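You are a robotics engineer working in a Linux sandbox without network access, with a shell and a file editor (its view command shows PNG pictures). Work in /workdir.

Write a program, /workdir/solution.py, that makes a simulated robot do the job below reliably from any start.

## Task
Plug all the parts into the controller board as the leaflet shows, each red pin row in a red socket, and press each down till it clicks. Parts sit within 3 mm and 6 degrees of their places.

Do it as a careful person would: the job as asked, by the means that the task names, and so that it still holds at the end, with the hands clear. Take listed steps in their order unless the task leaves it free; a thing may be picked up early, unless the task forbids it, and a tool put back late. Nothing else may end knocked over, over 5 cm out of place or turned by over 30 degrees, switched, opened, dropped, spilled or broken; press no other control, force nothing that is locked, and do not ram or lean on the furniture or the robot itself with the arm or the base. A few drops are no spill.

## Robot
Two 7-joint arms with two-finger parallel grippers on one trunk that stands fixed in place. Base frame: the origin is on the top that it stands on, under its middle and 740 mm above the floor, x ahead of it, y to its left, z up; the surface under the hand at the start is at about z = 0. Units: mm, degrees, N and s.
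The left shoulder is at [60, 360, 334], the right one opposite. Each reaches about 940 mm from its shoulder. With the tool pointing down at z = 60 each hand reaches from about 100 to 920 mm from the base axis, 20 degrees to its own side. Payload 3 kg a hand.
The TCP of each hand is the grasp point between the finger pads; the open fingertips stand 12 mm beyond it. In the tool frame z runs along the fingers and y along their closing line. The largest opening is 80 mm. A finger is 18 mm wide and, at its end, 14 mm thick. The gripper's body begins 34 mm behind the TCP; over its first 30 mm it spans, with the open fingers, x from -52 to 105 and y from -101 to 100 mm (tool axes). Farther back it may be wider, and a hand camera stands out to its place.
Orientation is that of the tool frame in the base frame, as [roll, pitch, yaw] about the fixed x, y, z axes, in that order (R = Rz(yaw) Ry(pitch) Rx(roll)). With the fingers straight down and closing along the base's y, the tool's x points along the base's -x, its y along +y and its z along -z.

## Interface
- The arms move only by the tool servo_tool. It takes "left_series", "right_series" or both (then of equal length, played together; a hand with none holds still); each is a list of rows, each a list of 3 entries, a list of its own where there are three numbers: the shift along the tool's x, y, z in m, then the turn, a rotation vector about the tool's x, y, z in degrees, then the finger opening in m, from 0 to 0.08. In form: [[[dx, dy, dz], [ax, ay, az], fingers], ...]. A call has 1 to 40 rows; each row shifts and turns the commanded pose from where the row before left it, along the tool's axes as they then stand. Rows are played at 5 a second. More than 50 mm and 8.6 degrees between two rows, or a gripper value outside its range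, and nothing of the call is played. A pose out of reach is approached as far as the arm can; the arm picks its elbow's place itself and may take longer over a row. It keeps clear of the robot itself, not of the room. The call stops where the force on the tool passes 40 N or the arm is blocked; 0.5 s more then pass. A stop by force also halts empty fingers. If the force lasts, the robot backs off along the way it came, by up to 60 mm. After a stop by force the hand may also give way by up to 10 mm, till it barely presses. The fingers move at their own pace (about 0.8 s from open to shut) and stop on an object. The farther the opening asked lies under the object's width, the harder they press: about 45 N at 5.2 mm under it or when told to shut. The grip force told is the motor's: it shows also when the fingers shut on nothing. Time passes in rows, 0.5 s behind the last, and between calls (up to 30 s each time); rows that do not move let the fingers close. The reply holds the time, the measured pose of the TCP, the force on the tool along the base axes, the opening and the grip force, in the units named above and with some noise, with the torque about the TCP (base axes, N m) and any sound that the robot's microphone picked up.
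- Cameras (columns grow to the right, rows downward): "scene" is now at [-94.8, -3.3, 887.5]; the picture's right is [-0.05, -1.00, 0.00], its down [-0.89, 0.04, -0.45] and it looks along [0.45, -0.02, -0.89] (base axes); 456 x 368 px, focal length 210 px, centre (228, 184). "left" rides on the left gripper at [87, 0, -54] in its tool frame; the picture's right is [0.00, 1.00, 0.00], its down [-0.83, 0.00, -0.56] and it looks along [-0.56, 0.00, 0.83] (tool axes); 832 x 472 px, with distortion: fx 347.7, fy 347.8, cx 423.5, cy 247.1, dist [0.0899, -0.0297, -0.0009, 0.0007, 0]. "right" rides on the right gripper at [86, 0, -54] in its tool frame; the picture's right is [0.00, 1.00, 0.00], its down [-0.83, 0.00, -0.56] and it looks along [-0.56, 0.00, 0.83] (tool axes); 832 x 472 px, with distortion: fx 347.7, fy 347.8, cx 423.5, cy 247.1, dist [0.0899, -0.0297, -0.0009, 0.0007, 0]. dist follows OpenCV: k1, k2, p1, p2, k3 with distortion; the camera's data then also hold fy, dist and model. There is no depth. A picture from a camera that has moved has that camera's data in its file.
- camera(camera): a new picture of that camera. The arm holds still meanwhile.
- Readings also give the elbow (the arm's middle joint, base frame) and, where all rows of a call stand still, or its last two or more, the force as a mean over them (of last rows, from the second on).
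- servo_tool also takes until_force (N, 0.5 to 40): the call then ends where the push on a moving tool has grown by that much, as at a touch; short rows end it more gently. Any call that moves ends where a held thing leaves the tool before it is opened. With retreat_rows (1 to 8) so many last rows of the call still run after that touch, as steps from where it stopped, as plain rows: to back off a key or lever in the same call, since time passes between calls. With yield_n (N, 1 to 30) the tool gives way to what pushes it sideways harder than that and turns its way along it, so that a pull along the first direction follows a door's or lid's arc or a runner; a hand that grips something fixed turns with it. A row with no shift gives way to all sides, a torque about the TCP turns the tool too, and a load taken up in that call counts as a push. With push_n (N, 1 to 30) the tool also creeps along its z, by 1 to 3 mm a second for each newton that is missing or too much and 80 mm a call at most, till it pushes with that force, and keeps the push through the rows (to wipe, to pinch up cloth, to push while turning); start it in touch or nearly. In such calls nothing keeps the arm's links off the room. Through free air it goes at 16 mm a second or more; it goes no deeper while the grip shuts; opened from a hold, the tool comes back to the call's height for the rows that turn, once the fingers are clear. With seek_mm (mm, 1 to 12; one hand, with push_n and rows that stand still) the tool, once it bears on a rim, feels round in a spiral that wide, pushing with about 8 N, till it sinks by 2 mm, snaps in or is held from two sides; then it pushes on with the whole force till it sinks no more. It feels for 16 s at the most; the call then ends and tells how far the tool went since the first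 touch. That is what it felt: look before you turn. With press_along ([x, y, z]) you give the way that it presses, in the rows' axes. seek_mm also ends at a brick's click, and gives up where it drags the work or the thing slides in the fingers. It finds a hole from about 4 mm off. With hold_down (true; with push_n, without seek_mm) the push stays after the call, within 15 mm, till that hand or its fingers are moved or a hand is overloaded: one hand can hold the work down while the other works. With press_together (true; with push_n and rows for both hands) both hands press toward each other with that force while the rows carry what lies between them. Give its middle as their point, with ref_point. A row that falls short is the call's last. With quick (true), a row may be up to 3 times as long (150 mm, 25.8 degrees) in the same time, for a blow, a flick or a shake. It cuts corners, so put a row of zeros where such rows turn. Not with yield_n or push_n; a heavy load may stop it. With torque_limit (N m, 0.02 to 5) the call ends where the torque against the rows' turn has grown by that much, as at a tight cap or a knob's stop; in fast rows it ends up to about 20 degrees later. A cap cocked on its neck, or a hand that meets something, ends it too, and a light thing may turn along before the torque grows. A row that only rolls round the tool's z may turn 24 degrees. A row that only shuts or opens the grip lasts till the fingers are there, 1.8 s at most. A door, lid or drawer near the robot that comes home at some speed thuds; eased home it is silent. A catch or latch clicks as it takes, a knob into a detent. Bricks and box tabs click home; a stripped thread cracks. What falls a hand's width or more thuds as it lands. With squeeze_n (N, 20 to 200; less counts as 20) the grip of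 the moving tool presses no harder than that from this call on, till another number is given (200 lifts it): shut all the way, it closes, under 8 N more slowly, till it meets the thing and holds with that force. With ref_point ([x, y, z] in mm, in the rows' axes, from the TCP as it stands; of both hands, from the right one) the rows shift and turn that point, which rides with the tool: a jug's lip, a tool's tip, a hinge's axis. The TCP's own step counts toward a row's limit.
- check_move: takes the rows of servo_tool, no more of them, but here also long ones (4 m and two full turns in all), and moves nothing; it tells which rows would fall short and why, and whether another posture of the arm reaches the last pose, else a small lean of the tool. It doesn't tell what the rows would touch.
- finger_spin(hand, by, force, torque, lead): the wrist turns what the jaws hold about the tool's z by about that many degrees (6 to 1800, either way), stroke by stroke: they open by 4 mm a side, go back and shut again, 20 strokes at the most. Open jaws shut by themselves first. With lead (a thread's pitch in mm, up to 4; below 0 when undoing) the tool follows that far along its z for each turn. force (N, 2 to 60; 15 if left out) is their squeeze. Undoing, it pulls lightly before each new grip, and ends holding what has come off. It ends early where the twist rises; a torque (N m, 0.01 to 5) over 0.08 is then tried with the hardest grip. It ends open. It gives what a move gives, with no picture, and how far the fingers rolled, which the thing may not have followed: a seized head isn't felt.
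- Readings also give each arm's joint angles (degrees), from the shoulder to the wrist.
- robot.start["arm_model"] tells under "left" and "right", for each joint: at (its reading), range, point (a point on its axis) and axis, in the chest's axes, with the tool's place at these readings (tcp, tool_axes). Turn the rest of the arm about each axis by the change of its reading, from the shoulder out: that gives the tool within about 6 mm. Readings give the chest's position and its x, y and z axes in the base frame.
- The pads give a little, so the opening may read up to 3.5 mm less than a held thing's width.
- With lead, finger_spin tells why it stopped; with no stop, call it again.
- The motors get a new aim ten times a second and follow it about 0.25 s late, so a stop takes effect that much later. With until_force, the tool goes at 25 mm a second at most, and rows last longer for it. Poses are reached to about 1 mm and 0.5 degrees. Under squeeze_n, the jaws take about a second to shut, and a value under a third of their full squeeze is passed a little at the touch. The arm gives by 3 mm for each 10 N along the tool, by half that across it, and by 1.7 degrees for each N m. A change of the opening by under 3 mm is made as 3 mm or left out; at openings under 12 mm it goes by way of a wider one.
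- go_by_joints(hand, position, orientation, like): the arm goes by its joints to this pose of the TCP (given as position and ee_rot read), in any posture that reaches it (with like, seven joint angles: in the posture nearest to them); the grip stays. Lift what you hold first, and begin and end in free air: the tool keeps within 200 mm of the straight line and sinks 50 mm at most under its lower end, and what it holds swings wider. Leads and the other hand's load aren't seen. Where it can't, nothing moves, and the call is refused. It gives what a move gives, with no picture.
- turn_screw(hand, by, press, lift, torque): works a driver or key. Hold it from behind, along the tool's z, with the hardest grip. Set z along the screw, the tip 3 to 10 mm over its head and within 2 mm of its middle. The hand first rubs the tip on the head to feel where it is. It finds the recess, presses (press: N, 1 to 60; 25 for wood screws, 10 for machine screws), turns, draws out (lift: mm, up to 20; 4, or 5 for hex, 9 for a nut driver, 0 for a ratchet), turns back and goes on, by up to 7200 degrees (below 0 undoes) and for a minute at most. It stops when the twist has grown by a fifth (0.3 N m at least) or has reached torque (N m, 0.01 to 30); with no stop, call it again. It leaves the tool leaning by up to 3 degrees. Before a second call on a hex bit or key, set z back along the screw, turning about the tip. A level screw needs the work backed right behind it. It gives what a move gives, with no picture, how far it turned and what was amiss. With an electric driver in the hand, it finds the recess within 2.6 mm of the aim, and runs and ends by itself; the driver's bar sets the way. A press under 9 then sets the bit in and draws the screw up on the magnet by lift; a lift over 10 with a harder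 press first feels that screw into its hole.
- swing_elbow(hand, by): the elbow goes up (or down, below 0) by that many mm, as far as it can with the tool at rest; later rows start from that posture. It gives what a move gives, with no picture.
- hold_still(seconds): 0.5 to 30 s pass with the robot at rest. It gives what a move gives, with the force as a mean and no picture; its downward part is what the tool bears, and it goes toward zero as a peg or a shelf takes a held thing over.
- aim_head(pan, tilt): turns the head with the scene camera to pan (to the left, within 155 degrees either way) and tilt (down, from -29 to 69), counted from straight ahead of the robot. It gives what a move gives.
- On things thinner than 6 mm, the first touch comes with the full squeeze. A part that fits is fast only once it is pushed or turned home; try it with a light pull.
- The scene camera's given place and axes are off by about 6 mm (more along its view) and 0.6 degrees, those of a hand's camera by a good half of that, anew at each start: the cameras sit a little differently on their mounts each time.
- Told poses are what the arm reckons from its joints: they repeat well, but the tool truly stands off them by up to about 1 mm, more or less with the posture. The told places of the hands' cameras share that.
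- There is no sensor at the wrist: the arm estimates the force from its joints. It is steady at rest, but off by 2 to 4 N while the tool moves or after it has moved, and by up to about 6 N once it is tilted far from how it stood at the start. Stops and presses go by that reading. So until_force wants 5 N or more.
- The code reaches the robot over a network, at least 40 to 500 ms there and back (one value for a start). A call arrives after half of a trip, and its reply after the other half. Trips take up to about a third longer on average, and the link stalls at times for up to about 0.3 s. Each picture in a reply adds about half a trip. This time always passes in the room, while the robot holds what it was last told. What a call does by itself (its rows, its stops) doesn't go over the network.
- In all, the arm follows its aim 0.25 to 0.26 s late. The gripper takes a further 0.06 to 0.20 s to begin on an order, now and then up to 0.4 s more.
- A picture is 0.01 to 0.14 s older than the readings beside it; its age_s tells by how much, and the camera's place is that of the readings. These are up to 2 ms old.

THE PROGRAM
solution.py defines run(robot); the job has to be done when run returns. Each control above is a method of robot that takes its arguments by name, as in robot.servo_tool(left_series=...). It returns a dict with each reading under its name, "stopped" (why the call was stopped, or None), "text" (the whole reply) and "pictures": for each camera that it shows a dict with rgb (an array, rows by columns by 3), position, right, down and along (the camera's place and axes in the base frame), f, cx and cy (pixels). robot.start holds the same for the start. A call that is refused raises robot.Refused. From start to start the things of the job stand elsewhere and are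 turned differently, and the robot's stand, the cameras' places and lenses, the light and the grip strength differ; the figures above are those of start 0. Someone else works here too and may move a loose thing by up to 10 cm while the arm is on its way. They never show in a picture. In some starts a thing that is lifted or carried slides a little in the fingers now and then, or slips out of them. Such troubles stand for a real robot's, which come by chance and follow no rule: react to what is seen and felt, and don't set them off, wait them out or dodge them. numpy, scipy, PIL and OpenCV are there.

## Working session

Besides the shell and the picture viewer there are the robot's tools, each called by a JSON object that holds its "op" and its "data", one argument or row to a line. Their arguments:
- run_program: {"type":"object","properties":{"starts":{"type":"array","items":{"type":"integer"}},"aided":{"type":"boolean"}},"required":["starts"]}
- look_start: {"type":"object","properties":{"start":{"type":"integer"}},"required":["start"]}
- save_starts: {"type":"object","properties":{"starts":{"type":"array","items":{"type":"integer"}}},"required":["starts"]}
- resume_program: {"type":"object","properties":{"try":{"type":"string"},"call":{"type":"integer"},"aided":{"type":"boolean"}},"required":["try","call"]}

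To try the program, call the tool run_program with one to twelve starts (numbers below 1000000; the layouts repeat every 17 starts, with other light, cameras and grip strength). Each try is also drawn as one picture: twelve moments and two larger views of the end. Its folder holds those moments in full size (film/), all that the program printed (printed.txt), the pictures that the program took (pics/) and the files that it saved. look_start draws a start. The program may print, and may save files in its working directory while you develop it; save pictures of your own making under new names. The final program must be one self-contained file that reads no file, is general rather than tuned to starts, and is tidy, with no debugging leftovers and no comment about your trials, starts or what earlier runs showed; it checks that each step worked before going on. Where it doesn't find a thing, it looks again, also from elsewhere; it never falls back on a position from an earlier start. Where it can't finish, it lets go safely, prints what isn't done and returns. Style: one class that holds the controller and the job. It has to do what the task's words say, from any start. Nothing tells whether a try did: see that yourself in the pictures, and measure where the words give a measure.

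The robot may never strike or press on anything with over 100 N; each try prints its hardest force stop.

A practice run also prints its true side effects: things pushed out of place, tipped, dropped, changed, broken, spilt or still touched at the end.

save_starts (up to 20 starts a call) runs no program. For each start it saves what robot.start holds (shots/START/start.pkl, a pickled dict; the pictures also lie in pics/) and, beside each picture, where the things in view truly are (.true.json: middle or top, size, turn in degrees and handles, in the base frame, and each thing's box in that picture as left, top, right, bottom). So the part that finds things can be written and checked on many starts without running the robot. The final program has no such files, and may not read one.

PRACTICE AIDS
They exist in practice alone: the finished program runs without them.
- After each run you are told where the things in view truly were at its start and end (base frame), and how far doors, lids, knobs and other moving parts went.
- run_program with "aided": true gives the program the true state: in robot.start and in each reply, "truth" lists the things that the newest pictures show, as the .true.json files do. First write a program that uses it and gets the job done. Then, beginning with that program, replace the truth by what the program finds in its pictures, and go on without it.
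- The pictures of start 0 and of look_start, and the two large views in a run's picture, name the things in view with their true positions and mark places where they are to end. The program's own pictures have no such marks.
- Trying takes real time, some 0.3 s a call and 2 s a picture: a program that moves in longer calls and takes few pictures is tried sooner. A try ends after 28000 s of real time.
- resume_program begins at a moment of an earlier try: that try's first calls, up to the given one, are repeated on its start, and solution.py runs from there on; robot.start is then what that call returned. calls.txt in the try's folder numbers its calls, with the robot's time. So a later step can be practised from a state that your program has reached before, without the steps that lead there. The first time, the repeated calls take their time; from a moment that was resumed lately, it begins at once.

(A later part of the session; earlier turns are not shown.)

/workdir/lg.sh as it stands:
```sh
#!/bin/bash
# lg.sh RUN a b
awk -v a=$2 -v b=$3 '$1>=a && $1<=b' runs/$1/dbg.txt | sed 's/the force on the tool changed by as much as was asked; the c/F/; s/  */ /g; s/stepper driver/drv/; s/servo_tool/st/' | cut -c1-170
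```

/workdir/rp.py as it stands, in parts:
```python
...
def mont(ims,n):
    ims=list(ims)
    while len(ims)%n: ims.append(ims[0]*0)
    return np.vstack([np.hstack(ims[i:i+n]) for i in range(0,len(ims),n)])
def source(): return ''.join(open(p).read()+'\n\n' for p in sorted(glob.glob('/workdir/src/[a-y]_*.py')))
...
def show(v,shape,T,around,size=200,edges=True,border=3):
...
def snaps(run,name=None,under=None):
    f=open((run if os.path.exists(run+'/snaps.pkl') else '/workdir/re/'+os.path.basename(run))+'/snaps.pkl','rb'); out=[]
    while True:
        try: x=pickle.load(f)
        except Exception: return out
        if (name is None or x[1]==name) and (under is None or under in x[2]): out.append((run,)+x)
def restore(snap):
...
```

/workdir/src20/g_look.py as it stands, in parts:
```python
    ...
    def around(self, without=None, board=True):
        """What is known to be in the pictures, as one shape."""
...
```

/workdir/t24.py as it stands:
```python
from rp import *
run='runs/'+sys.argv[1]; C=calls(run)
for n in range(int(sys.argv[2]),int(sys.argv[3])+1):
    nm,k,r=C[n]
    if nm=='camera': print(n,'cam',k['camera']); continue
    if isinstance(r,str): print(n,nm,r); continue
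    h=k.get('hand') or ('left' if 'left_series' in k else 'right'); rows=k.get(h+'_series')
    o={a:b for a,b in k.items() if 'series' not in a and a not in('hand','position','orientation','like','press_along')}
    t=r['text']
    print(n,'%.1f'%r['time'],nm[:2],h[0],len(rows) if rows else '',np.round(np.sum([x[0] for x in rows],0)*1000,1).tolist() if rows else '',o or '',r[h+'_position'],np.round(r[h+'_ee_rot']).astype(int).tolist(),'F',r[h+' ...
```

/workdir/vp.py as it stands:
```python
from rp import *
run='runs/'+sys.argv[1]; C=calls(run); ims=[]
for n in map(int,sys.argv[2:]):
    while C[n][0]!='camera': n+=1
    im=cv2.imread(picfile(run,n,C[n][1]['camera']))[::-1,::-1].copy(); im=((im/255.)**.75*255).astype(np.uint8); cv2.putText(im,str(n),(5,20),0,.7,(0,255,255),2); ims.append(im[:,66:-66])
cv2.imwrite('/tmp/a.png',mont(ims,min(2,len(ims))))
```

View /tmp/a.png

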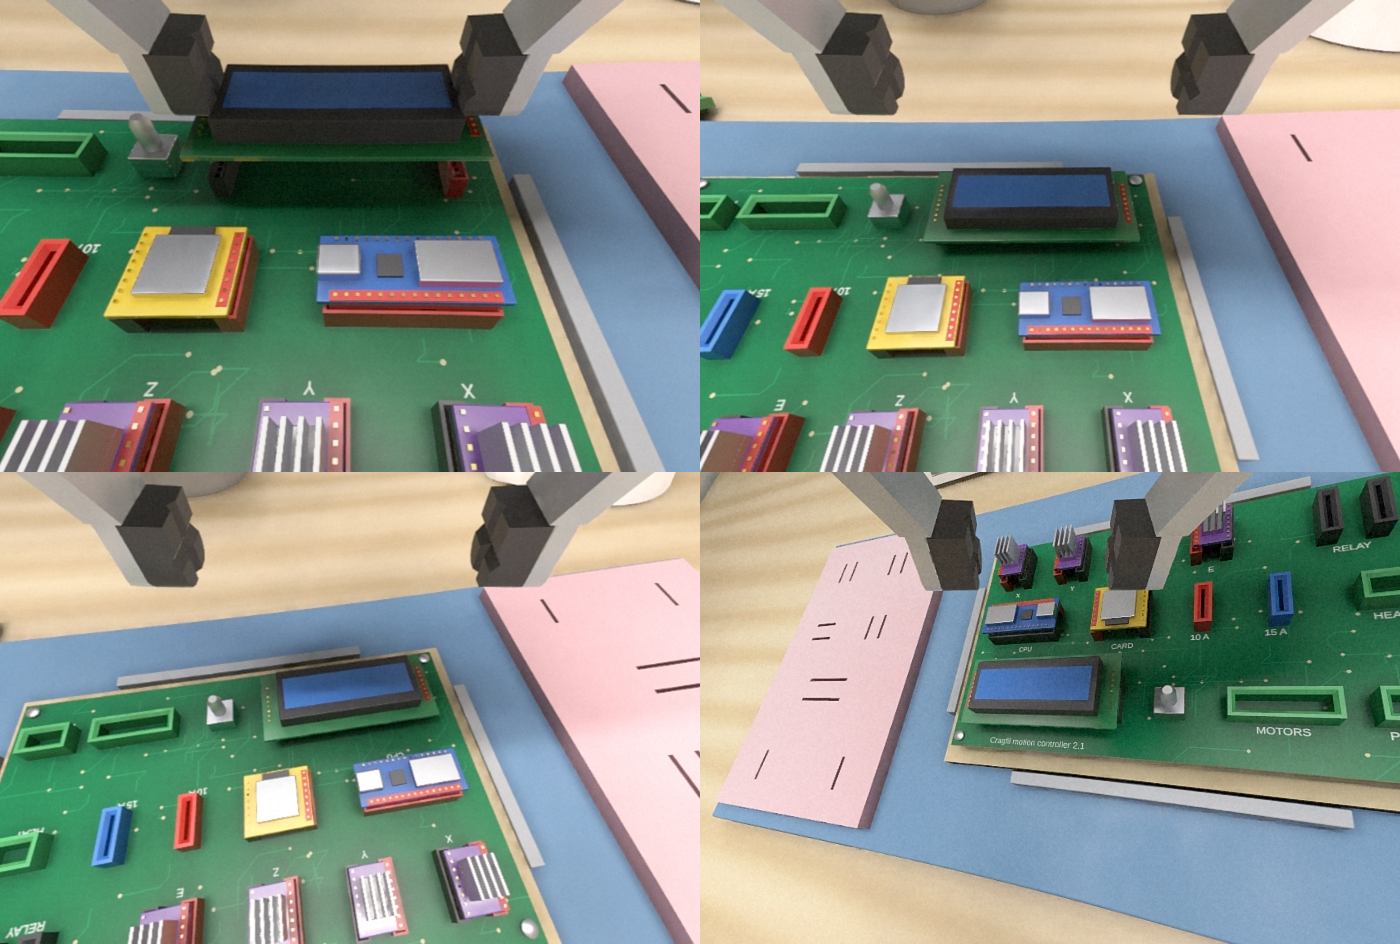

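```bash
cd /workdir; python3 vp.py 020_start68 499 506 510 513; cat src/h_stock.py
```

```text
    # ----- finding the parts -----

    def missing(self):
        """The kinds of which fewer parts are known than the leaflet asks for, once for each lacking part."""
        return [kind for kind in KINDS for _ in range(sum(step[0] is kind for step in STEPS)
                                                      - sum(part.kind is kind for part in self.parts))]

    def top_view(self, views):
        """Points a little over the ground, 2 mm apart, and how much each colour stands out there."""
        xs, ys = np.arange(-680, 681, 2), np.arange(-320, 321, 2)
        points = carry(self.mat, grid(xs, ys, [0]))
        on_mat = (np.abs(grid(xs, ys)) < TRAY.size[:2] / 2).all(1)
        floors = np.vstack([placed(self.mat, TRAY.boxes), placed(self.board, swollen(BOARD.boxes[1:2], 3))])
        points[on_mat, 2] = in_lots(lambda lot: floor_heights(lot, floors), points[on_mat, :2], 9000).clip(0)
        points[:, 2] += 7
        total, weights, around = np.zeros((len(COLOUR), len(points)), np.float32), 1e-6, self.around()
        for view in views:
            patch = whole_picture(view, around)
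            v, u, seen = sighted(patch, points)
            weight = seen * (200 / np.linalg.norm(points - view.pose[:3, 3], axis=1)).astype(np.float32) ** 2
            total += np.maximum(evidence(patch, range(len(COLOUR)))[:, v, u], 0) * weight
            weights = weights + weight
        taken = np.vstack([swollen(np.vstack([self.stand, self.clutter]), 12), placed(self.leaflet, swollen(LEAFLET, 3))])
        total *= in_lots(lambda lot: point_gaps(lot, taken).min(1), points, 2000) > 2
        colours = (total / weights).reshape(-1, len(xs), len(ys))
        thick = cv2.morphologyEx(colours.max(0), cv2.MORPH_OPEN, np.ones((3, 3), np.uint8))
        return points.reshape(len(xs), len(ys), 3), np.minimum(colours, thick)

    def note_clutter(self, points, colours):
        """Whatever stands out and is broader than any part is something to keep off."""
        foreign = (blur(colours[COLOUR["foreign"]], 1) > 1.8).astype(np.uint8)
        disc = cv2.getStructuringElement(cv2.MORPH_ELLIPSE, (27, 27))
        broad = cv2.morphologyEx(foreign, cv2.MORPH_OPEN, disc)
        for _ in range(15):
            broad = cv2.dilate(broad, None) & foreign
        cells = points[5::10, 5::10][blur(broad.astype(np.float32), 3)[5::10, 5::10] > 0.3]
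        self.clutter = np.array([box((x, y, 20), (26, 26, 40), self.mat[:3, :3]) for x, y, _ in cells]).reshape(-1, 5, 3)

    def patches_at(self, views, spot, kind, without=None, count=3):
        """The clearest few pictures of the place where a part may be."""
        room, around, found = corners(box(spot, [0.8 * np.linalg.norm(kind.shape.size)] * 3)), self.around(without), []
        for view in sorted(views, key=lambda view: np.linalg.norm(view.pose[:3, 3] - spot)):
            patch = cut(view, room, 3, around) if len(found) < count else None
            if patch and sighted(patch, spot + 4 * UP + grid((-6, 0, 6), (-6, 0, 6), [0]))[2].mean() > 0.6:
                found.append(patch)
        return found

    def likely_spots(self, points, colours, tried):
        """New pairs of a missing kind and a cell where its colours stand out, in or near the mat above all."""
        heats, spots = {}, []
        far = np.maximum(np.abs(carry(inverse(self.mat), points)[..., :2]) - TRAY.size[:2] / 2, 0).max(-1)
        for kind in [kind for kind in KINDS if kind in self.missing()]:
            heat = blur(colours[kind.shape.palette].max(0) + colours[kind.shape.colour[0]], kind.shape.size.max() / 10)
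            heat = (heat - 0.4) / (1 + (far / 120) ** 2)
            for other, spot in self.empty + [(other, points[peak]) for other, peak in tried]:
                if other is kind:
                    heat[np.linalg.norm(points[..., :2] - spot[:2], axis=-1) < 10] = 0
            for _ in range(self.missing().count(kind) + 2):
                peak = np.unravel_index(heat.argmax(), heat.shape)
                spots += [(kind, peak)] if heat[peak] > 0 else []
                heat[np.linalg.norm(points - points[peak], axis=-1) < 0.8 * kind.shape.size.max()] = 0
            heats[kind] = heat
        for _, peak in spots[:] if tried or len(self.missing()) < 6 else ():
            for kind, heat in heats.items():
                spots += [(kind, peak)] if heat[peak] > 0 else []
                heat[np.linalg.norm(points - points[peak], axis=-1) < 12] = 0
        return spots

    def in_socket(self, step, patches):
        """The best fit of a step's part if it stands in its socket, pressed home or not."""
        return max((refine(step[0], patches, shift(z=z) @ self.seats(step)[0], SNUG) for z in (0, step[0].entry - 1)),
                   key=lambda found: found.edges)

    def note_part(self, kind, T):
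        """Add a part if one of its kind is missing and no other is in that place."""
        others = np.vstack([NOTHING.boxes, *[placed(part.pose, part.kind.hull) for part in self.lying()]])
        if kind in self.missing() and box_gaps(placed(T, kind.hull), others).min() > -2:
            self.parts.append(Record(kind=kind, pose=alike(kind, T, self.board), lead=0.0, grip=None, hold=None,
                                     step=None, fast=False, pressed=False, tries=0))

    def take_stock(self, views, first=False):
        """Add the missing parts that the pictures show, the surest first."""
        tried = {}
        if first:
            self.note_clutter(*self.top_view(views))
        for step in [step for step in self.open_steps() if step[0] in self.missing() and not first]:
            patches = self.patches_at(views, middle_of(step[0], self.seats(step)[0]), step[0])
            found = patches and self.in_socket(step, patches)
            if found and found.share > 0.52 and found.mean > -0.3:
                self.note_part(step[0], found.pose)
        for least, spill in ((22, 0.35), (14, 0.7), (9, 1.5)):
            if not self.missing():
                return
            points, colours = self.top_view(views)
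            for kind, peak in self.likely_spots(points, colours, tried):
                patches = self.patches_at(views, points[peak], kind)
                tried[kind, peak] = patches and search(kind, patches, points[peak], self.ground())
            offers = [(kind, found) for (kind, _), found in tried.items() if found]
            for kind, found in sorted(offers, key=lambda offer: -offer[1].edges - offer[1].score / 60):
                if found.edges > least and found.spill < min(spill, found.mean + 0.4):
                    self.note_part(kind, found.pose)

    def forget(self, part, spot):
        """Give up where a part was thought to be, and look for it round that spot."""
        covered = [other for other in self.loose() if np.linalg.norm(other.pose[:2, 3] - spot[:2]) < 50]
        self.parts = [other for other in self.parts if other is not part and other not in covered]
        hand, (x, y, _) = HANDS[int(spot[1] < 0)], carry(inverse(self.mat), spot)
        self.take_stock(self.survey(hand, [(x + 45 * way, y.clip(-110, 90), 40 * (way - SIDE[hand])) for way in (-1, 1)]))

    def inspect(self, part):
        """Measure a loose part from close by; tells whether it is where it was thought to be."""
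        kind, spot = part.kind, middle_of(part.kind, part.pose)
        patches = self.patches_at(self.close_views(spot), spot, kind, part)
        found = patches and search(kind, patches, spot, self.ground(), [part.pose])
        if not (found and found.edges > 10.5 and found.share > 0.2 and found.mean > found.spill - 0.9):
            self.empty += [(kind, spot)] * (part.tries == 0)
            self.forget(part, spot)
            return False
        part.pose, part.lead = grounded(kind, alike(kind, found.pose, part.pose), self.ground()), found.lead
        for step in self.open_steps():
            if step[0] is kind and apart(self.seats(step)[0], found.pose)[0] < kind.entry + 3:
                standing = self.in_socket(step, patches)
                part.pose = standing.pose if 1.25 * standing.edges > found.edges else part.pose
        return True

    def start_afresh(self):
        """Look the whole work place over again, from other places, for all parts that are not plugged in."""
        views = self.get_bearings(jitter=25)
        if views:
            self.parts = [part for part in self.parts if part.step]
            self.take_stock(views)

    def locate(self, kind):
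        """A loose part of a kind, measured just now; one that lies on the board comes first."""
        self.empty = []
        for attempt in range(4):
            if not any(part.kind is kind for part in self.loose()) or (kind in self.missing() and not attempt):
                self.start_afresh()
            parts = sorted([part for part in self.loose() if part.kind is kind],
                           key=lambda part: part.tries - 5 * self.over_board(part.pose))
            if parts and self.inspect(parts[0]):
                return parts[0]
        raise Setback("it is nowhere to be seen")

    def measure(self, part, views, T, doubt, slip=None, better=1.04):
        """Fit a part that should be at T. It may also have slipped, if that explains the pictures so much better."""
        kind = part.kind
        patches = cuts(views, corners(placed(T, kind.hull)), 14, self.around(part))
        need(patches, "it is out of sight")
        found = refine(kind, patches, T, doubt, part.lead)
        if slip:
            starts = climb(kind.shape, patches, np.array([T] * 4), *slip[:2], (1, 0.7, 0.5, 0.3), *slip[2:])
            slipped = max((refine(kind, patches, start, slip, part.lead, T)
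                           for start in distinct(kind, np.array([T, *starts]), 1.5, 5, 3)), key=lambda one: one.edges)
            found = right_way_up(kind, patches, slipped if slipped.edges > better * found.edges + 0.2 else found)
        found.pose, found.patches = alike(kind, found.pose, T), patches
        return found

    def sight_sockets(self, view, spot, lifted=None):
        """The board's pose by what a picture shows round a spot, and how well it fits. It may have been lifted."""
        patches = cuts([view], corners(box([*spot[:2], SEAT - 6], (110, 100, 12), self.board[:3, :3])), 0,
                       self.around(board=False))
        if not patches:
            return self.board, 0
        boards = [align(SOCKETS, patches, self.board, (2, 2, 0.8), (0.3, 0.3, 1), smears=(2, 1, 0.5, 0, 0))]
        if edge_match(SOCKETS, patches, boards[0])[1] < 0.45:
            moved = climb(BOARD, patches, np.array([self.board] * 3), (4, 4, 1), (0.5, 0.5, 1), (2, 1, 0.7, 0.5))[0]
            boards += [align(SOCKETS, patches, T, 5, 2, smears=(3, 2, 2, 1, 1, 0.5, 0, 0))
                       for T in (self.board, moved, lifted) if T is not None]
        shares = [edge_match(SOCKETS, patches, T)[1] - 0.05 * (T is not boards[0]) for T in boards]
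        return boards[np.argmax(shares)], max(shares)
```

View /tmp/a.png

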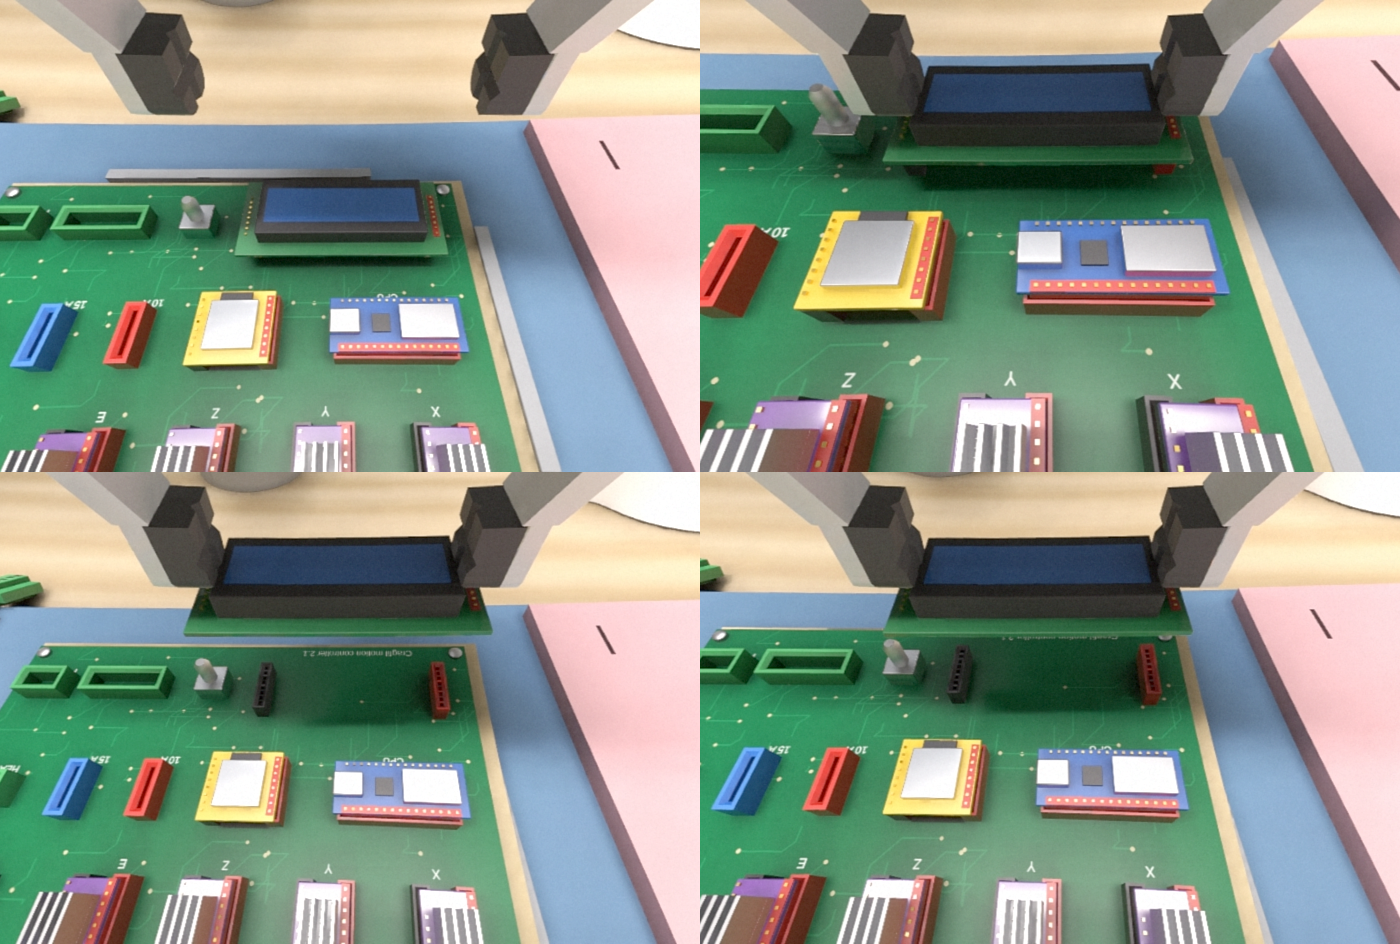

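```bash
cd /workdir; ./lg.sh 020_start64 490 512; python3 t24.py 020_start64 497 508 | cut -c1-190; echo; ./lg.sh 020_start66 322 345;  python3 t24.py 020_start66 330 340 | cut -c1-190
```

```text
 491 847.6 measure 1 d [0.6, -0.1, 0.3] 0.6 deg e9.9 sh0.49 m0.6 sp0.0 seen0.94 lead0
 491 847.6 stands blue fuse [view] -> 0.31 (0.3)
 491 847.6 FIT 9 red fuse
 497 855.8 inspect red fuse <[451.1, -117.7, 12.6] z[1.0, -0.05, 0.05] y-3> lead0 True (2)
 497 855.8 choose_grip red fuse right [y18/33 a85 tip[2, 0, 13] sk0 c1.2] (20)
 501 881.5 measure 1 d [0.2, -0.3, 0.0] 0.1 deg e21.8 sh0.70 m2.9 sp0.1 seen1.01 lead0
 504 887.2 ! st the force on the tool passed its limit at 40 N (the readings 
 505 888.1 reach 1.44 dz 0.3
 506 889.3 grasp right w 18.3 28.4 F [0.5, 0.3, 0.2] short [-0.2, -0.2, -0.0]
 511 895.0 measure 1 d [0.2, -0.0, 0.2] 3.8 deg e18.9 sh0.62 m2.4 sp0.0 seen1.15 lead0
 511 895.0 choose_meeting right [x4/15 a134 tip[0, -4, -1] sk0 c1.3] (10)
497 cam right
498 878.6 se r 1 [0, 0, 0]  [458.8, -85.2, 92.1] [158, -10, -8] F [0.8, -0.7, 1.3] w 34.2  
499 880.6 go r    [465.6, -117.9, 73.8] [-180, 2, -2] F [0.9, 1.2, 0.3] w 34.2  
500 881.5 se r 1 [0, 0, 0]  [465.9, -118.2, 73.5] [-180, 2, -3] F [2.0, 0.4, 0.1] w 34.2  
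501 cam right
502 882.8 se r 1 [0.2, 0.3, 0.0]  [465.9, -118.2, 73.5] [-180, 2, -3] F [2.1, 0.4, 0.0] w 34.2  
503 885.4 se r 10 [-0.0, -0.0, 46.0] {'until_force': 9} [464.6, -118.7, 27.5] [-180, 2, -3] F [1.9, -0.3, 2.3] w 34.2  
504 887.2 se r 5 [0.1, 0.0, 6.9] {'until_force': 6} [464.0, -118.4, 22.4] [-180, 2, -3] F [0.4, 0.7, 1.4] w 34.2 stopped in row 5 (right hand): the force on the tool passed  
505 888.1 se r 1 [0.3, 0.1, -1.5]  [464.6, -118.7, 23.8] [-180, 2, -3] F [0.4, 0.2, 0.3] w 34.2  
506 889.3 se r 1 [0, 0, 0]  [464.6, -118.7, 23.8] [-180, 2, -3] F [0.5, 0.3, 0.2] w 18.3  
507 891.0 se r 5 [-0.0, 0.1, -7.0] {'until_force': 10} [464.4, -118.3, 30.6] [-180, 2, -3] F [1.3, -0.4, -1.5] w 18.3  
508 892.6 se r 5 [-0.5, -0.4, -6.8] {'until_force': 10} [464.5, -118.1, 38.3] [-180, 2, -3] F [0.5, 0.0, -0.2] w 18.3  

 324 556.5 board [-0.1, -0.1, 0.2] sh0.53
 325 559.2 ! st F 
 332 565.9 press 15 from [-0.3, 0.3, 5.5] to [-0.7, 0.3, 3.3] F [2.6, 1.7, 1.2]
 337 570.9 ! st the force on the tool passed its limit at 40 N (the readings 
 338 571.7 press 35 from [-0.7, 0.3, 3.3] to [-1.1, 0.4, -1.2] F [2.8, 2.2, 0.3]
 340 572.5 measure 1 d [0.1, 1.1, 3.2] 2.7 deg e5.5 sh0.13 m-0.8 sp0.4 seen1.35 lead2906
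 340 572.5 look_at left [337.4, 54.2, 31.7] 185 90.90 25 100 -> None (0.5)
 341 574.6 side_view right -> [] (0.5)
 341 574.6 measure 1 d [0.1, 1.1, 3.2] 2.7 deg e5.5 sh0.13 m-0.8 sp0.4 seen1.35 lead2906
 341 574.6 examine SETBACK it cannot be made out in the fingers
 341 574.6 push_in True from [-0.3, 0.3, 45.7] to [-1.0, 0.4, -1.1] F [2.7, 1.9, 0.5]
 345 580.1 measure 1 d [0.7, -0.4, 1.0] 9.6 deg e39.6 sh0.33 m1.9 sp0.0 seen1.05 lead762
 345 580.1 stands card reader [view] -> 3.19 (0.4)
330 564.1 se r 2 [-0.1, -0.0, 0.6]  [337.2, 66.1, 50.0] [179, -12, 91] F [1.2, -2.9, 12.1] w 22.9  
331 565.1 se r 2 [-0.1, -0.0, 0.6]  [337.2, 66.1, 49.8] [179, -12, 91] F [1.0, -1.3, 13.3] w 22.9  
332 565.9 se r 1 [0.8, -0.3, -5.0]  [337.1, 65.9, 50.4] [179, -13, 91] F [2.6, 1.7, 1.2] w 22.9  
333 566.9 se r 2 [-0.6, -0.1, 2.9]  [337.1, 65.9, 50.3] [179, -12, 91] F [1.6, -0.1, 10.0] w 22.9  
334 567.9 se r 2 [-0.6, -0.1, 2.9]  [337.0, 66.0, 47.6] [179, -12, 91] F [3.4, -0.6, 9.0] w 22.9  
335 568.9 se r 2 [-0.6, -0.1, 2.9]  [337.2, 66.0, 47.2] [179, -13, 91] F [1.3, -2.4, 16.9] w 22.9  
336 569.9 se r 2 [-0.6, -0.1, 2.9]  [337.2, 66.0, 47.1] [179, -13, 91] F [0.3, -4.0, 23.3] w 22.9  
337 570.9 se r 2 [-0.6, -0.0, 2.8]  [337.1, 66.2, 45.9] [179, -13, 91] F [2.5, -1.0, 1.6] w 22.9 stopped in row 2 (right hand): the force on the tool passed  
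338 571.7 se r 1 [-0.9, -0.3, -0.2]  [337.1, 66.2, 45.9] [179, -13, 91] F [2.8, 2.2, 0.3] w 22.9  
339 572.5 se r 1 [0, 0, 0]  [337.1, 66.2, 45.9] [179, -13, 91] F [2.8, 2.1, 0.5] w 22.9  
340 cam right
```

```bash
cd /workdir; grep -n "KNOB" src/*.py; sed -n '/^def kind_of\|^def part_kind/,/^STEPS/p' src/c_colours.py | head -100; sed -n 60,202p src/c_colours.py
```

```text
src/c_colours.py:170:KNOB = part_kind("knob", 90, [((19.4, 19.4), 0, 0, 0, 16)], [],
src/c_colours.py:172:KINDS = (DISPLAY, RELAY, CARD, PROCESSOR, LONG_PLUG, SHORT_PLUG, DRIVER, KNOB, RED_FUSE, BLUE_FUSE)
src/c_colours.py:177:         (LONG_PLUG, 48, -42), (KNOB, 10, -42)]
src/g_look.py:21:        return self.board @ shift(x, y, SEAT) @ kind.twins[:1 if kind is KNOB else 2]
def part_kind(name, symmetry, body, pins, *pieces):
    """A kind of part, about the middle of the face that comes to lie on its socket; pins point down."""
    return Record(name=name, shape=shape_of(*pieces), hull=blocks(*body, *pins), solid=len(blocks(*body)),
                  pins=bool(pins), entry=-pins[-1][3] if pins else SHAFT - SEAT, rests=None, faces=None,
                  twins=pose(turn("z", np.arange(0, 360, 360 / symmetry))))


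def fuse_kind(colour):
    return part_kind(colour + " fuse", 2, [((4.4, 18.4), 0, 0, 0, 10.2), ((5.5, 19), 0, 0, 10.2, 12.4)],
                     [((0.8, 14.4), 0, 0, -6.5, 0)], (colour, (3.7, 18.2), 0, 0, 0, 10.2),
                     (colour, (5.1, 18.8), 0, 0, 10.2, 12.4), ("metal", (0.7, 5), 0, row(2, 9.2), -6.5, 0))


def plug_kind(name, poles):
    return part_kind(name, 2, [((5 * poles, 13), 0, 0, 0, 13.3)], [((5 * poles - 2, 5.8), 0, 0, -7, 0)],
                     ("green", (5 * poles - 0.1, 12.7), 0, 0, 0, 12.7), ("green", (5 * poles - 2, 5.6), 0, 0, -7, 0),
                     ("black", (3, 12.8), row(poles, 5), 0, 2.8, 6.8), ("metal", 3.6, row(poles, 5), 0, 12, 13.5))


DRIVER = part_kind(
    "stepper driver", 1, [((15.3, 20.4), 0, 0, 0, 4.3), ((9.2, 12), 0, 0, 4.3, 16.2)],
    [((0.8, 18.6), row(2, 12.7), 0, -6, 0)],
    ("purple", (15.1, 20.4), 0, 0, 2.6, 4.2), *pin_rows(8, (-6.35, 0), (6.35, 0), header),
    ("metal", (9.4, 12), 0, 0, 4.7, 7.4), ("metal", (1.4, 12), row(4, 2.67), 0, 7.4, 16.2))
CARD = part_kind(
    "card reader", 1, [((26, 24), 0, 0, 2.5, 4.2), ((25.4, 20.4), 0, 0, 0, 2.5), ((16, 16), 0, 0, 4.2, 6.5)],
    [((0.8, 18.6), row(2, 22.86), 0, -6, 0)],
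    ("yellow", (26, 23.9), 0, 0, 2.6, 4.2), *pin_rows(8, (-11.43, 0), (11.43, 0), header),
    ("metal", (15.9, 16), 0, 0, 4.2, 6.5), ("black", (11, 7), 0, -8, 4.5, 6.2))
PROCESSOR = part_kind(
    "processor", 1, [((44, 18), 0, 0, 2.5, 4.2), ((38.2, 17.8), 0, 0, 0, 2.5), ((41, 11), 1.4, 0, 4.2, 7.5)],
    [((36.4, 0.8), 0, row(2, 15.24), -6, 0)],
    ("navy", (44.1, 17.9), 0, 0, 2.6, 4.2), *pin_rows(15, (0, 7.62), (0, -7.62), header),
    ("metal", (18, 11), -10, 0, 4.2, 7.3), ("black", (6.4, 6.4), 4.9, 0, 4.2, 5.1),
    ("metal", (9, 7.8), 17.3, 0, 4.2, 7.5))
DISPLAY = part_kind(
    "display", 1, [((80, 36), 0, 0, 2.5, 4.2), ((65.2, 26), 0, 0, 4.2, 11.6)],
    [((2.6, 20.4), row(2, 74), 0, 0, 2.5), ((0.8, 18.6), row(2, 74), 0, -6, 0)],
    ("pcb", (79.9, 36), 0, 0, 2.6, 4.2), *pin_rows(8, (-37, 0), (37, 0), header),
    ("black", (66.3, 25.8), 0, 0, 4.2, 11.55), ("blue", (58.8, 16.2), 0, 0, 10.6, 11.6))
RELAY = part_kind(
    "relay", 2, [((26, 26), 0, 0, 0, 25)], [((0.8, 17.2), row(2, 16), 0, -7, 0)],
    ("slate", (25.6, 25.6), 0, 0, 0, 25.1), ("metal", (0.8, 5.2), row(2, 16), row(2, 11.8), -7.2, 0),
    ("metal", (17.2, 2.6), 0, 0, 24, 25.12))
RED_FUSE, BLUE_FUSE = fuse_kind("red"), fuse_kind("blue")
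SHORT_PLUG, LONG_PLUG = plug_kind("short terminal plug", 3), plug_kind("long terminal plug", 6)
KNOB = part_kind("knob", 90, [((19.4, 19.4), 0, 0, 0, 16)], [],
                 ("white", 19.4, 0, 0, 0, 16.1), ("black", 6.5, 0, 0, -0.02, 1))
KINDS = (DISPLAY, RELAY, CARD, PROCESSOR, LONG_PLUG, SHORT_PLUG, DRIVER, KNOB, RED_FUSE, BLUE_FUSE)

# The places on the board, in the order of the leaflet's steps
STEPS = [*[(DRIVER, x, 44) for x in (-80, -45, -10, 25)], (CARD, -14, 5), (PROCESSOR, -68, 5), (DISPLAY, -50, -39),
                  group=np.arange(len(boxes)) if group is None else group,
                  middle=(points.min(0) + points.max(0)) / 2, size=np.ptp(points, axis=0))


def shape_of(*pieces):
    """Each piece: colour, (length, width) or a diameter, the x's and y's of its copies, bottom, top."""
    boxes, colour, group = [], [], []
    for k, (name, size, xs, ys, bottom, top) in enumerate(pieces):
        turns = np.arange(0, 180, 22.5 if size > 10 else 45) if np.isscalar(size) else [0]
        if np.isscalar(size):
            size = size * np.array([np.cos(np.pi / 2 / len(turns)), np.sin(np.pi / 2 / len(turns))])
        for x, y, a in grid(np.atleast_1d(xs), np.atleast_1d(ys), turns):
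            boxes.append(box((x, y, (bottom + top) / 2), (*size, top - bottom), turn("z", a)))
            colour.append(COLOUR[name])
            group.append(k)
    return shaped(np.array(boxes), np.array(colour), np.array(group))


def blocks(*pieces):
    return shape_of(*[("any", *piece) for piece in pieces]).boxes


def joined(*shapes):
    """One shape made of (pose, shape) pairs."""
    first = np.cumsum([0] + [shape.group.max() + 1 for _, shape in shapes])
    return shaped(np.vstack([placed(T, shape.boxes) for T, shape in shapes]),
                  np.concatenate([shape.colour for _, shape in shapes]),
                  np.concatenate([shape.group + k for (_, shape), k in zip(shapes, first)]))


def swollen(boxes, mm):
    return boxes + np.array([0, 0, 0, 0, mm])[:, None]


def pin_rows(count, red, black, pieces):
    """The pieces of a red and a black row with their middles at the given places, as pieces(...) makes them."""
    out = []
    for colour, (x, y) in (("red", red), ("black", black)):
        if red[1] == black[1]:
            out += pieces(colour, lambda across, more: (across, count * 2.54 + more), x, y, x, y + row(count))
        else:
            out += pieces(colour, lambda across, more: (count * 2.54 + more, across), x, y, x + row(count), y)
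    return out


def header(colour, size, x, y, xs, ys):
    stripe = [("red", size(2.9, 0), x, y, 3.6, 4.35)] * (colour == "red")
    return [(colour, size(2.54, 0), x, y, 0, 2.6), ("gold", (0.8, 0.8), xs, ys, -5.8, 4.7), *stripe]


def socket_strip(colour, size, x, y, xs, ys):
    return [(colour, size(5.4, 2.8), x, y, PCB, SEAT), ("black", (2, 2), xs, ys, SEAT - 1, SEAT + 0.02)]


def socket_block(colour, inner, size, slot, xs, ys):
    return [(colour, size, xs, ys, PCB, SEAT - 0.1), (inner, slot, xs, ys, SEAT - 1, SEAT - 0.08)]


def finger_pads(opening):
    return shape_of(*[piece for side in (-1, 1) for piece in (
        ("black", (18.2, 8.35), -0.2, side * (opening / 2 + 4.9), -5.45, 9.0),
        ("metal", (18.1, 5.1), -0.2, side * (opening / 2 + 11.65), -5.45, 9.3))])


def part_kind(name, symmetry, body, pins, *pieces):
    """A kind of part, about the middle of the face that comes to lie on its socket; pins point down."""
    return Record(name=name, shape=shape_of(*pieces), hull=blocks(*body, *pins), solid=len(blocks(*body)),
                  pins=bool(pins), entry=-pins[-1][3] if pins else SHAFT - SEAT, rests=None, faces=None,
                  twins=pose(turn("z", np.arange(0, 360, 360 / symmetry))))


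def fuse_kind(colour):
    return part_kind(colour + " fuse", 2, [((4.4, 18.4), 0, 0, 0, 10.2), ((5.5, 19), 0, 0, 10.2, 12.4)],
                     [((0.8, 14.4), 0, 0, -6.5, 0)], (colour, (3.7, 18.2), 0, 0, 0, 10.2),
                     (colour, (5.1, 18.8), 0, 0, 10.2, 12.4), ("metal", (0.7, 5), 0, row(2, 9.2), -6.5, 0))


def plug_kind(name, poles):
    return part_kind(name, 2, [((5 * poles, 13), 0, 0, 0, 13.3)], [((5 * poles - 2, 5.8), 0, 0, -7, 0)],
                     ("green", (5 * poles - 0.1, 12.7), 0, 0, 0, 12.7), ("green", (5 * poles - 2, 5.6), 0, 0, -7, 0),
                     ("black", (3, 12.8), row(poles, 5), 0, 2.8, 6.8), ("metal", 3.6, row(poles, 5), 0, 12, 13.5))


DRIVER = part_kind(
    "stepper driver", 1, [((15.3, 20.4), 0, 0, 0, 4.3), ((9.2, 12), 0, 0, 4.3, 16.2)],
    [((0.8, 18.6), row(2, 12.7), 0, -6, 0)],
    ("purple", (15.1, 20.4), 0, 0, 2.6, 4.2), *pin_rows(8, (-6.35, 0), (6.35, 0), header),
    ("metal", (9.4, 12), 0, 0, 4.7, 7.4), ("metal", (1.4, 12), row(4, 2.67), 0, 7.4, 16.2))
CARD = part_kind(
    "card reader", 1, [((26, 24), 0, 0, 2.5, 4.2), ((25.4, 20.4), 0, 0, 0, 2.5), ((16, 16), 0, 0, 4.2, 6.5)],
    [((0.8, 18.6), row(2, 22.86), 0, -6, 0)],
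    ("yellow", (26, 23.9), 0, 0, 2.6, 4.2), *pin_rows(8, (-11.43, 0), (11.43, 0), header),
    ("metal", (15.9, 16), 0, 0, 4.2, 6.5), ("black", (11, 7), 0, -8, 4.5, 6.2))
PROCESSOR = part_kind(
    "processor", 1, [((44, 18), 0, 0, 2.5, 4.2), ((38.2, 17.8), 0, 0, 0, 2.5), ((41, 11), 1.4, 0, 4.2, 7.5)],
    [((36.4, 0.8), 0, row(2, 15.24), -6, 0)],
    ("navy", (44.1, 17.9), 0, 0, 2.6, 4.2), *pin_rows(15, (0, 7.62), (0, -7.62), header),
    ("metal", (18, 11), -10, 0, 4.2, 7.3), ("black", (6.4, 6.4), 4.9, 0, 4.2, 5.1),
    ("metal", (9, 7.8), 17.3, 0, 4.2, 7.5))
DISPLAY = part_kind(
    "display", 1, [((80, 36), 0, 0, 2.5, 4.2), ((65.2, 26), 0, 0, 4.2, 11.6)],
    [((2.6, 20.4), row(2, 74), 0, 0, 2.5), ((0.8, 18.6), row(2, 74), 0, -6, 0)],
    ("pcb", (79.9, 36), 0, 0, 2.6, 4.2), *pin_rows(8, (-37, 0), (37, 0), header),
    ("black", (66.3, 25.8), 0, 0, 4.2, 11.55), ("blue", (58.8, 16.2), 0, 0, 10.6, 11.6))
RELAY = part_kind(
    "relay", 2, [((26, 26), 0, 0, 0, 25)], [((0.8, 17.2), row(2, 16), 0, -7, 0)],
    ("slate", (25.6, 25.6), 0, 0, 0, 25.1), ("metal", (0.8, 5.2), row(2, 16), row(2, 11.8), -7.2, 0),
    ("metal", (17.2, 2.6), 0, 0, 24, 25.12))
RED_FUSE, BLUE_FUSE = fuse_kind("red"), fuse_kind("blue")
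SHORT_PLUG, LONG_PLUG = plug_kind("short terminal plug", 3), plug_kind("long terminal plug", 6)
KNOB = part_kind("knob", 90, [((19.4, 19.4), 0, 0, 0, 16)], [],
                 ("white", 19.4, 0, 0, 0, 16.1), ("black", 6.5, 0, 0, -0.02, 1))
KINDS = (DISPLAY, RELAY, CARD, PROCESSOR, LONG_PLUG, SHORT_PLUG, DRIVER, KNOB, RED_FUSE, BLUE_FUSE)

# The places on the board, in the order of the leaflet's steps
STEPS = [*[(DRIVER, x, 44) for x in (-80, -45, -10, 25)], (CARD, -14, 5), (PROCESSOR, -68, 5), (DISPLAY, -50, -39),
         (RELAY, 76, 44), (BLUE_FUSE, 50, 5), (RED_FUSE, 22, 5), (SHORT_PLUG, 84, 5), (SHORT_PLUG, 84, -42),
         (LONG_PLUG, 48, -42), (KNOB, 10, -42)]
BOARD = shape_of(
    ("ply", (220, 148), 0, 0, MAT, 16.2), ("pcb", (204, 132), 0, 0, PCB - 1.6, PCB),
    *[piece for x, y, half in [*[(x, y, 6.35) for _, x, y in STEPS[:4]], (-14, 5, 11.43), (-50, -39, 37)]
      for piece in pin_rows(8, (x - half, y), (x + half, y), socket_strip)],
    *pin_rows(15, (-68, 12.62), (-68, -2.62), socket_strip),
    *socket_block("black", "black", (6.9, 22.8), (3.5, 19.8), 76 + row(2, 16), 44),
    *socket_block("red", "black", (7.5, 20.8), (2.8, 16.5), 22, 5),
    *socket_block("blue", "black", (7.5, 20.8), (2.8, 16.5), 50, 5),
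    *socket_block("green", "pcb", (19.4, 12.2), (14.8, 7.6), 84, (5, -42)),
    *socket_block("green", "pcb", (34.6, 12.2), (30, 7.6), 48, -42),
    ("metal", (11.7, 11.7), 10, -42, PCB, 31.6), ("metal", 5.9, 10, -42, 31.6, SHAFT))
SOCKETS = shaped(BOARD.boxes[2:], BOARD.colour[2:], BOARD.group[2:])
BOARD_HULL = np.vstack([blocks(((204, 132), 0, 0, MAT, PCB)), BOARD.boxes[BOARD.boxes[:, 4, 2] > 3]])
TRAY = shape_of(("mat", (610, 250), 0, 0, 0, MAT), ("foam", (137, 220), row(2, 445), 0, MAT, FOAM),
                ("metal", (132, 5), 0, row(2, 157), MAT, 16), ("metal", (5, 90), row(2, 229), 0, MAT, 16))
TABLE = shape_of(("table", (4000, 4000), 0, 0, -400, 0))
LEAFLET = np.vstack([placed(pose(turn("x", -27)), blocks(((420, 4), 0, 2, 0, 297))),
                     blocks(((420, 190), 0, 100, 0, 6), ((420, 90), 0, 150, 0, 200))])
LEAFLET_FOOT = joined((pose(turn("x", -27)), shape_of(("foreign", (420, 1), 0, 0.5, 0, 40))),
                      (np.eye(4), shape_of(("table", (470, 22), 0, -11, -1, 0),
                                           ("table", (25, 18), row(2, 445), 9, -1, 0))))
NOTHING = shape_of(("any", (1, 1), 0, 0, -2001, -2000))
UNKNOWN_ROOM = blocks(((4000, 4000), 0, 0, -400, 290), ((4000, 4000), 0, 0, 895, 1200))
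# Round the mat: the wall behind it, the shelf over it and the wall to its left
FENCES = blocks(((3000, 100), 0, 435, 0, 1200), ((3000, 400), 0, 250, 895, 1200), ((100, 3000), -730, 0, 0, 1200))
```

```bash
cd /workdir; ./lg.sh 020_start65 262 470 | grep -v " ! st F" | cut -c1-130
```

```text
 264 458.9 ! st None heard: snap
 265 459.7 press 35 click from [0.4, 0.9, 3.5] to [0.3, 0.8, -0.1] F [-2.2, 0.8, 0.2]
 265 459.7 push_in True click from [0.4, 0.2, 44.9] to [0.3, 0.8, -0.1] F [-2.2, 0.8, 0.2]
 269 464.1 measure 1 d [0.3, -0.2, -0.3] 0.6 deg e27.1 sh0.53 m0.8 sp0.1 seen1.04 lead259
 269 464.1 stands drv [view] -> 0.19 (0.3)
 269 464.1 FIT 4 card reader
 275 471.6 inspect card reader <[473.5, -472.8, 6.5] z[-0.0, 0.0, 1.0] y97> lead664 True (2)
 275 471.6 choose_grip card reader right [x26/39 a3 tip[0, -2, 1] sk2 c0.8] (1)
 279 478.5 measure 1 d [-0.2, 0.0, 0.0] 0.7 deg e32.5 sh0.58 m2.0 sp0.1 seen1.02 lead1185
 282 483.8 reach None dz 0.0
 283 485.0 grasp right w 24.9 29.2 F [0.0, -0.4, 1.2] short [0.0, 0.4, 0.0]
 288 490.4 measure 1 d [0.6, 0.1, -0.2] 1.9 deg e39.2 sh0.55 m1.3 sp0.2 seen1.19 lead1440
 290 497.6 ! go_by_joints the held thing left the tool; the commanded pose is now the 
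 290 497.6 travel SETBACK it slips out of the fingers
 290 497.6 plug_in SETBACK it slips out of the fingers
 290 497.6 fit SETBACK it slips out of the fingers
 298 509.2 take_stock [view view] -> None (1.9)
 298 509.2 forget card reader [421.6, -247.2, 99.1] -> None (2.1)
 298 509.2 FIT 4 card reader
 304 517.7 inspect card reader <[422.7, -245.0, 16.6] z[-0.0, -0.01, 1.0] y-148> lead709 True (2)
 304 517.7 choose_grip card reader right [x26/40 a2 tip[0, 10, 2] sk8 c1.9] (8)
 308 531.0 measure 1 d [0.4, -0.4, -0.0] 0.3 deg e62.5 sh0.65 m2.2 sp0.1 seen1.04 lead1373
 312 537.7 reach 1.26 dz -0.3
 313 538.8 grasp right w 25.2 29.5 F [-1.6, -0.9, -1.2] short [0.3, -0.5, -0.3]
 314 540.6 ! st the held thing left the tool; the commanded pose is now the 
 314 540.6 pull_free SETBACK it slips out of the fingers
 314 540.6 lift SETBACK it slips out of the fingers
 314 540.6 pick_up SETBACK it slips out of the fingers
 314 540.6 fit SETBACK it slips out of the fingers
 322 554.2 take_stock [view view] -> None (6.4)
 322 554.2 forget card reader [427.3, -253.0, 100.1] -> None (6.6)
 322 554.2 FIT 4 card reader
 328 566.8 inspect card reader <[421.8, -246.6, 16.9] z[-0.0, -0.01, 1.0] y-141> lead786 True (2)
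 328 566.8 choose_grip card reader left [x26/38 a2 tip[0, 8, 2] sk4 c1.5] (1)
 334 579.4 measure 1 d [-0.1, -1.5, -0.3] 0.5 deg e46.0 sh0.64 m2.2 sp0.2 seen1.01 lead1407
 338 586.8 reach 1.90 dz 0.0
 339 587.8 grasp left w 24.9 30.1 F [-2.5, -0.1, 0.9] short [-0.1, 0.1, 0.3]
 344 593.4 measure 1 d [0.4, -0.2, -0.1] 1.8 deg e27.3 sh0.48 m0.7 sp0.3 seen1.22 lead1708
 347 597.0 measure 1 d [0.2, -0.0, 0.0] 1.1 deg e30.3 sh0.52 m1.9 sp0.2 seen1.21 lead2025
 347 597.0 board [-0.2, 0.1, -0.1] sh0.61
 350 601.3 board [-0.1, -0.1, 0.1] sh0.54
 358 611.2 press 15 from [0.1, 0.7, 5.4] to [0.2, 1.3, 2.2] F [2.9, 0.2, -1.1]
 367 620.4 press 35 from [0.2, 1.3, 2.2] to [-0.0, 1.7, -1.5] F [3.6, 1.2, -0.5]
 369 621.2 measure 1 d [1.0, -0.9, 1.1] 4.8 deg e1.4 sh0.04 m0.1 sp0.7 seen1.08 lead2143
 375 630.2 side_view left -> [view] (0.6)
 375 630.2 measure 2 d [0.3, -0.7, 4.6] 5.0 deg e2.5 sh0.08 m0.2 sp0.4 seen0.90 lead2070
 375 630.2 examine SETBACK it cannot be made out in the fingers
 375 630.2 push_in True from [0.2, 0.3, 45.2] to [-0.0, 0.8, -0.5] F [2.3, 2.6, 1.4]
 379 636.6 measure 1 d [0.1, -0.1, 3.4] 14.7 deg e67.5 sh0.59 m2.0 sp0.0 seen1.08 lead523
 379 636.6 stands card reader [view] -> inf (0.3)
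 385 643.0 measure 2 d [0.1, 0.1, 3.0] 13.5 deg e71.6 sh0.60 m1.9 sp0.0 seen1.04 lead574
 385 643.0 stands card reader [view view] -> inf (0.7)
 385 643.0 secure SETBACK it does not click home
 385 643.0 plug_in SETBACK it does not click home
 385 643.0 fit SETBACK it does not click home
 393 659.4 find_kit [view view] -> True (2.6)
 403 677.0 calibrate left -> [view view view] (4.4)
 422 704.2 calibrate right -> [view view view] (5.2)
 431 717.2 get_bearings -> [view view view view view view] (17.9)
 431 717.2 take_stock [view view view view view view] -> None (59.6)
 431 717.2 start_afresh -> None (77.5)
 431 717.2 FIT 4 card reader
 438 754.4 inspect card reader <[336.8, -145.9, 35.7] z[0.26, 0.0, 0.97] y-90> lead640 True (2)
 438 754.4 choose_grip card reader left [x26/38 a1 tip[0, 1, 2] sk0 c1.0] (1)
 443 766.6 measure 1 d [0.2, -1.6, 0.2] 0.8 deg e68.5 sh0.67 m2.0 sp0.0 seen1.03 lead1098
 446 771.9 reach None dz 0.0
 447 773.0 grasp left w 24.9 29.9 F [-1.2, 0.3, -0.3] short [0.1, -0.0, -0.1]
 450 775.5 board? [-0.0, -0.5, -0.1] sh0.48
 454 779.8 measure 1 d [-0.2, 0.0, -0.1] 1.0 deg e42.1 sh0.58 m0.3 sp0.2 seen1.07 lead1345
 457 782.6 measure 1 d [0.1, -0.0, -0.1] 0.6 deg e39.7 sh0.61 m0.7 sp0.2 seen1.06 lead1614
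 457 782.6 board [0.1, -0.8, -0.0] sh0.59
 460 786.8 board [0.0, 0.2, 0.0] sh0.49
 468 796.9 press 15 from [-0.3, 0.4, 5.8] to [-0.1, 0.4, 4.9] F [-1.5, -0.8, 2.8]
 469 814.1 seek 1.5 from [-0.1, 0.4, 4.9] to [-0.1, 0.5, 1.1] F [0.5, -2.9, 5.3]
 470 815.2 ! st None heard: snap
```

```bash
cd /workdir; cat > t56.py <<'EOF'
from rp import *
exec(source())
ims=[]
for S in sys.argv[1:]:
    run='runs/'+S
    sn=[x for x in snaps(run,'stands')]
    for x in sn[::-1]:
        s,a,k=restore(x)
        if a[0].kind.name=='knob':
            for v in a[1][:2]: ims.append(show(v,a[0].kind.shape,a[0].pose,s.around(a[0]),300,False,8))
            break
cv2.imwrite('/tmp/a.png',mont(ims,4))
EOF
python3 t56.py 020_start65 020_start61 020_start62 020_start63; sed -n '/^def show/,/^def [a-z]/p' rp.py | head -20
```

```text
def show(v,shape,T,around,size=200,edges=True,border=3):
    g=sys.modules['__main__'].__dict__; cut,corners,placed,draw=(g[k] for k in('cut','corners','placed','draw'))
    p=cut(v,corners(placed(T,shape.boxes)),border,around,fine=4)
    if p is None: return np.zeros((size,size,3),np.uint8)
    d,f=draw(p,placed(T,shape.boxes)); lab=np.where((f>=0)&(d<p.hidden),shape.group[f//3]*3+f%3+1,0).astype(np.float32)
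    n=max(p.image.shape[:2]); z=size/n; im=cv2.resize(p.image,None,fx=z,fy=z,interpolation=cv2.INTER_CUBIC); lab=cv2.resize(lab,im.shape[1::-1],interpolation=cv2.INTER_NEAREST)
    e=(np.diff(lab,axis=0)[:,1:]!=0)|(np.diff(lab,axis=1)[1:]!=0); w=im[:-1,:-1]
    if edges: w[e]=w[e]*.5+np.array([0,.5,.5])
    out=np.zeros((size,size,3),np.float32); out[:im.shape[0],:im.shape[1]]=im[::-1,::-1][:size,:size]
    return (np.clip(out,0,1)**.75*255).astype(np.uint8)[...,::-1].copy()
def cached(S):
```

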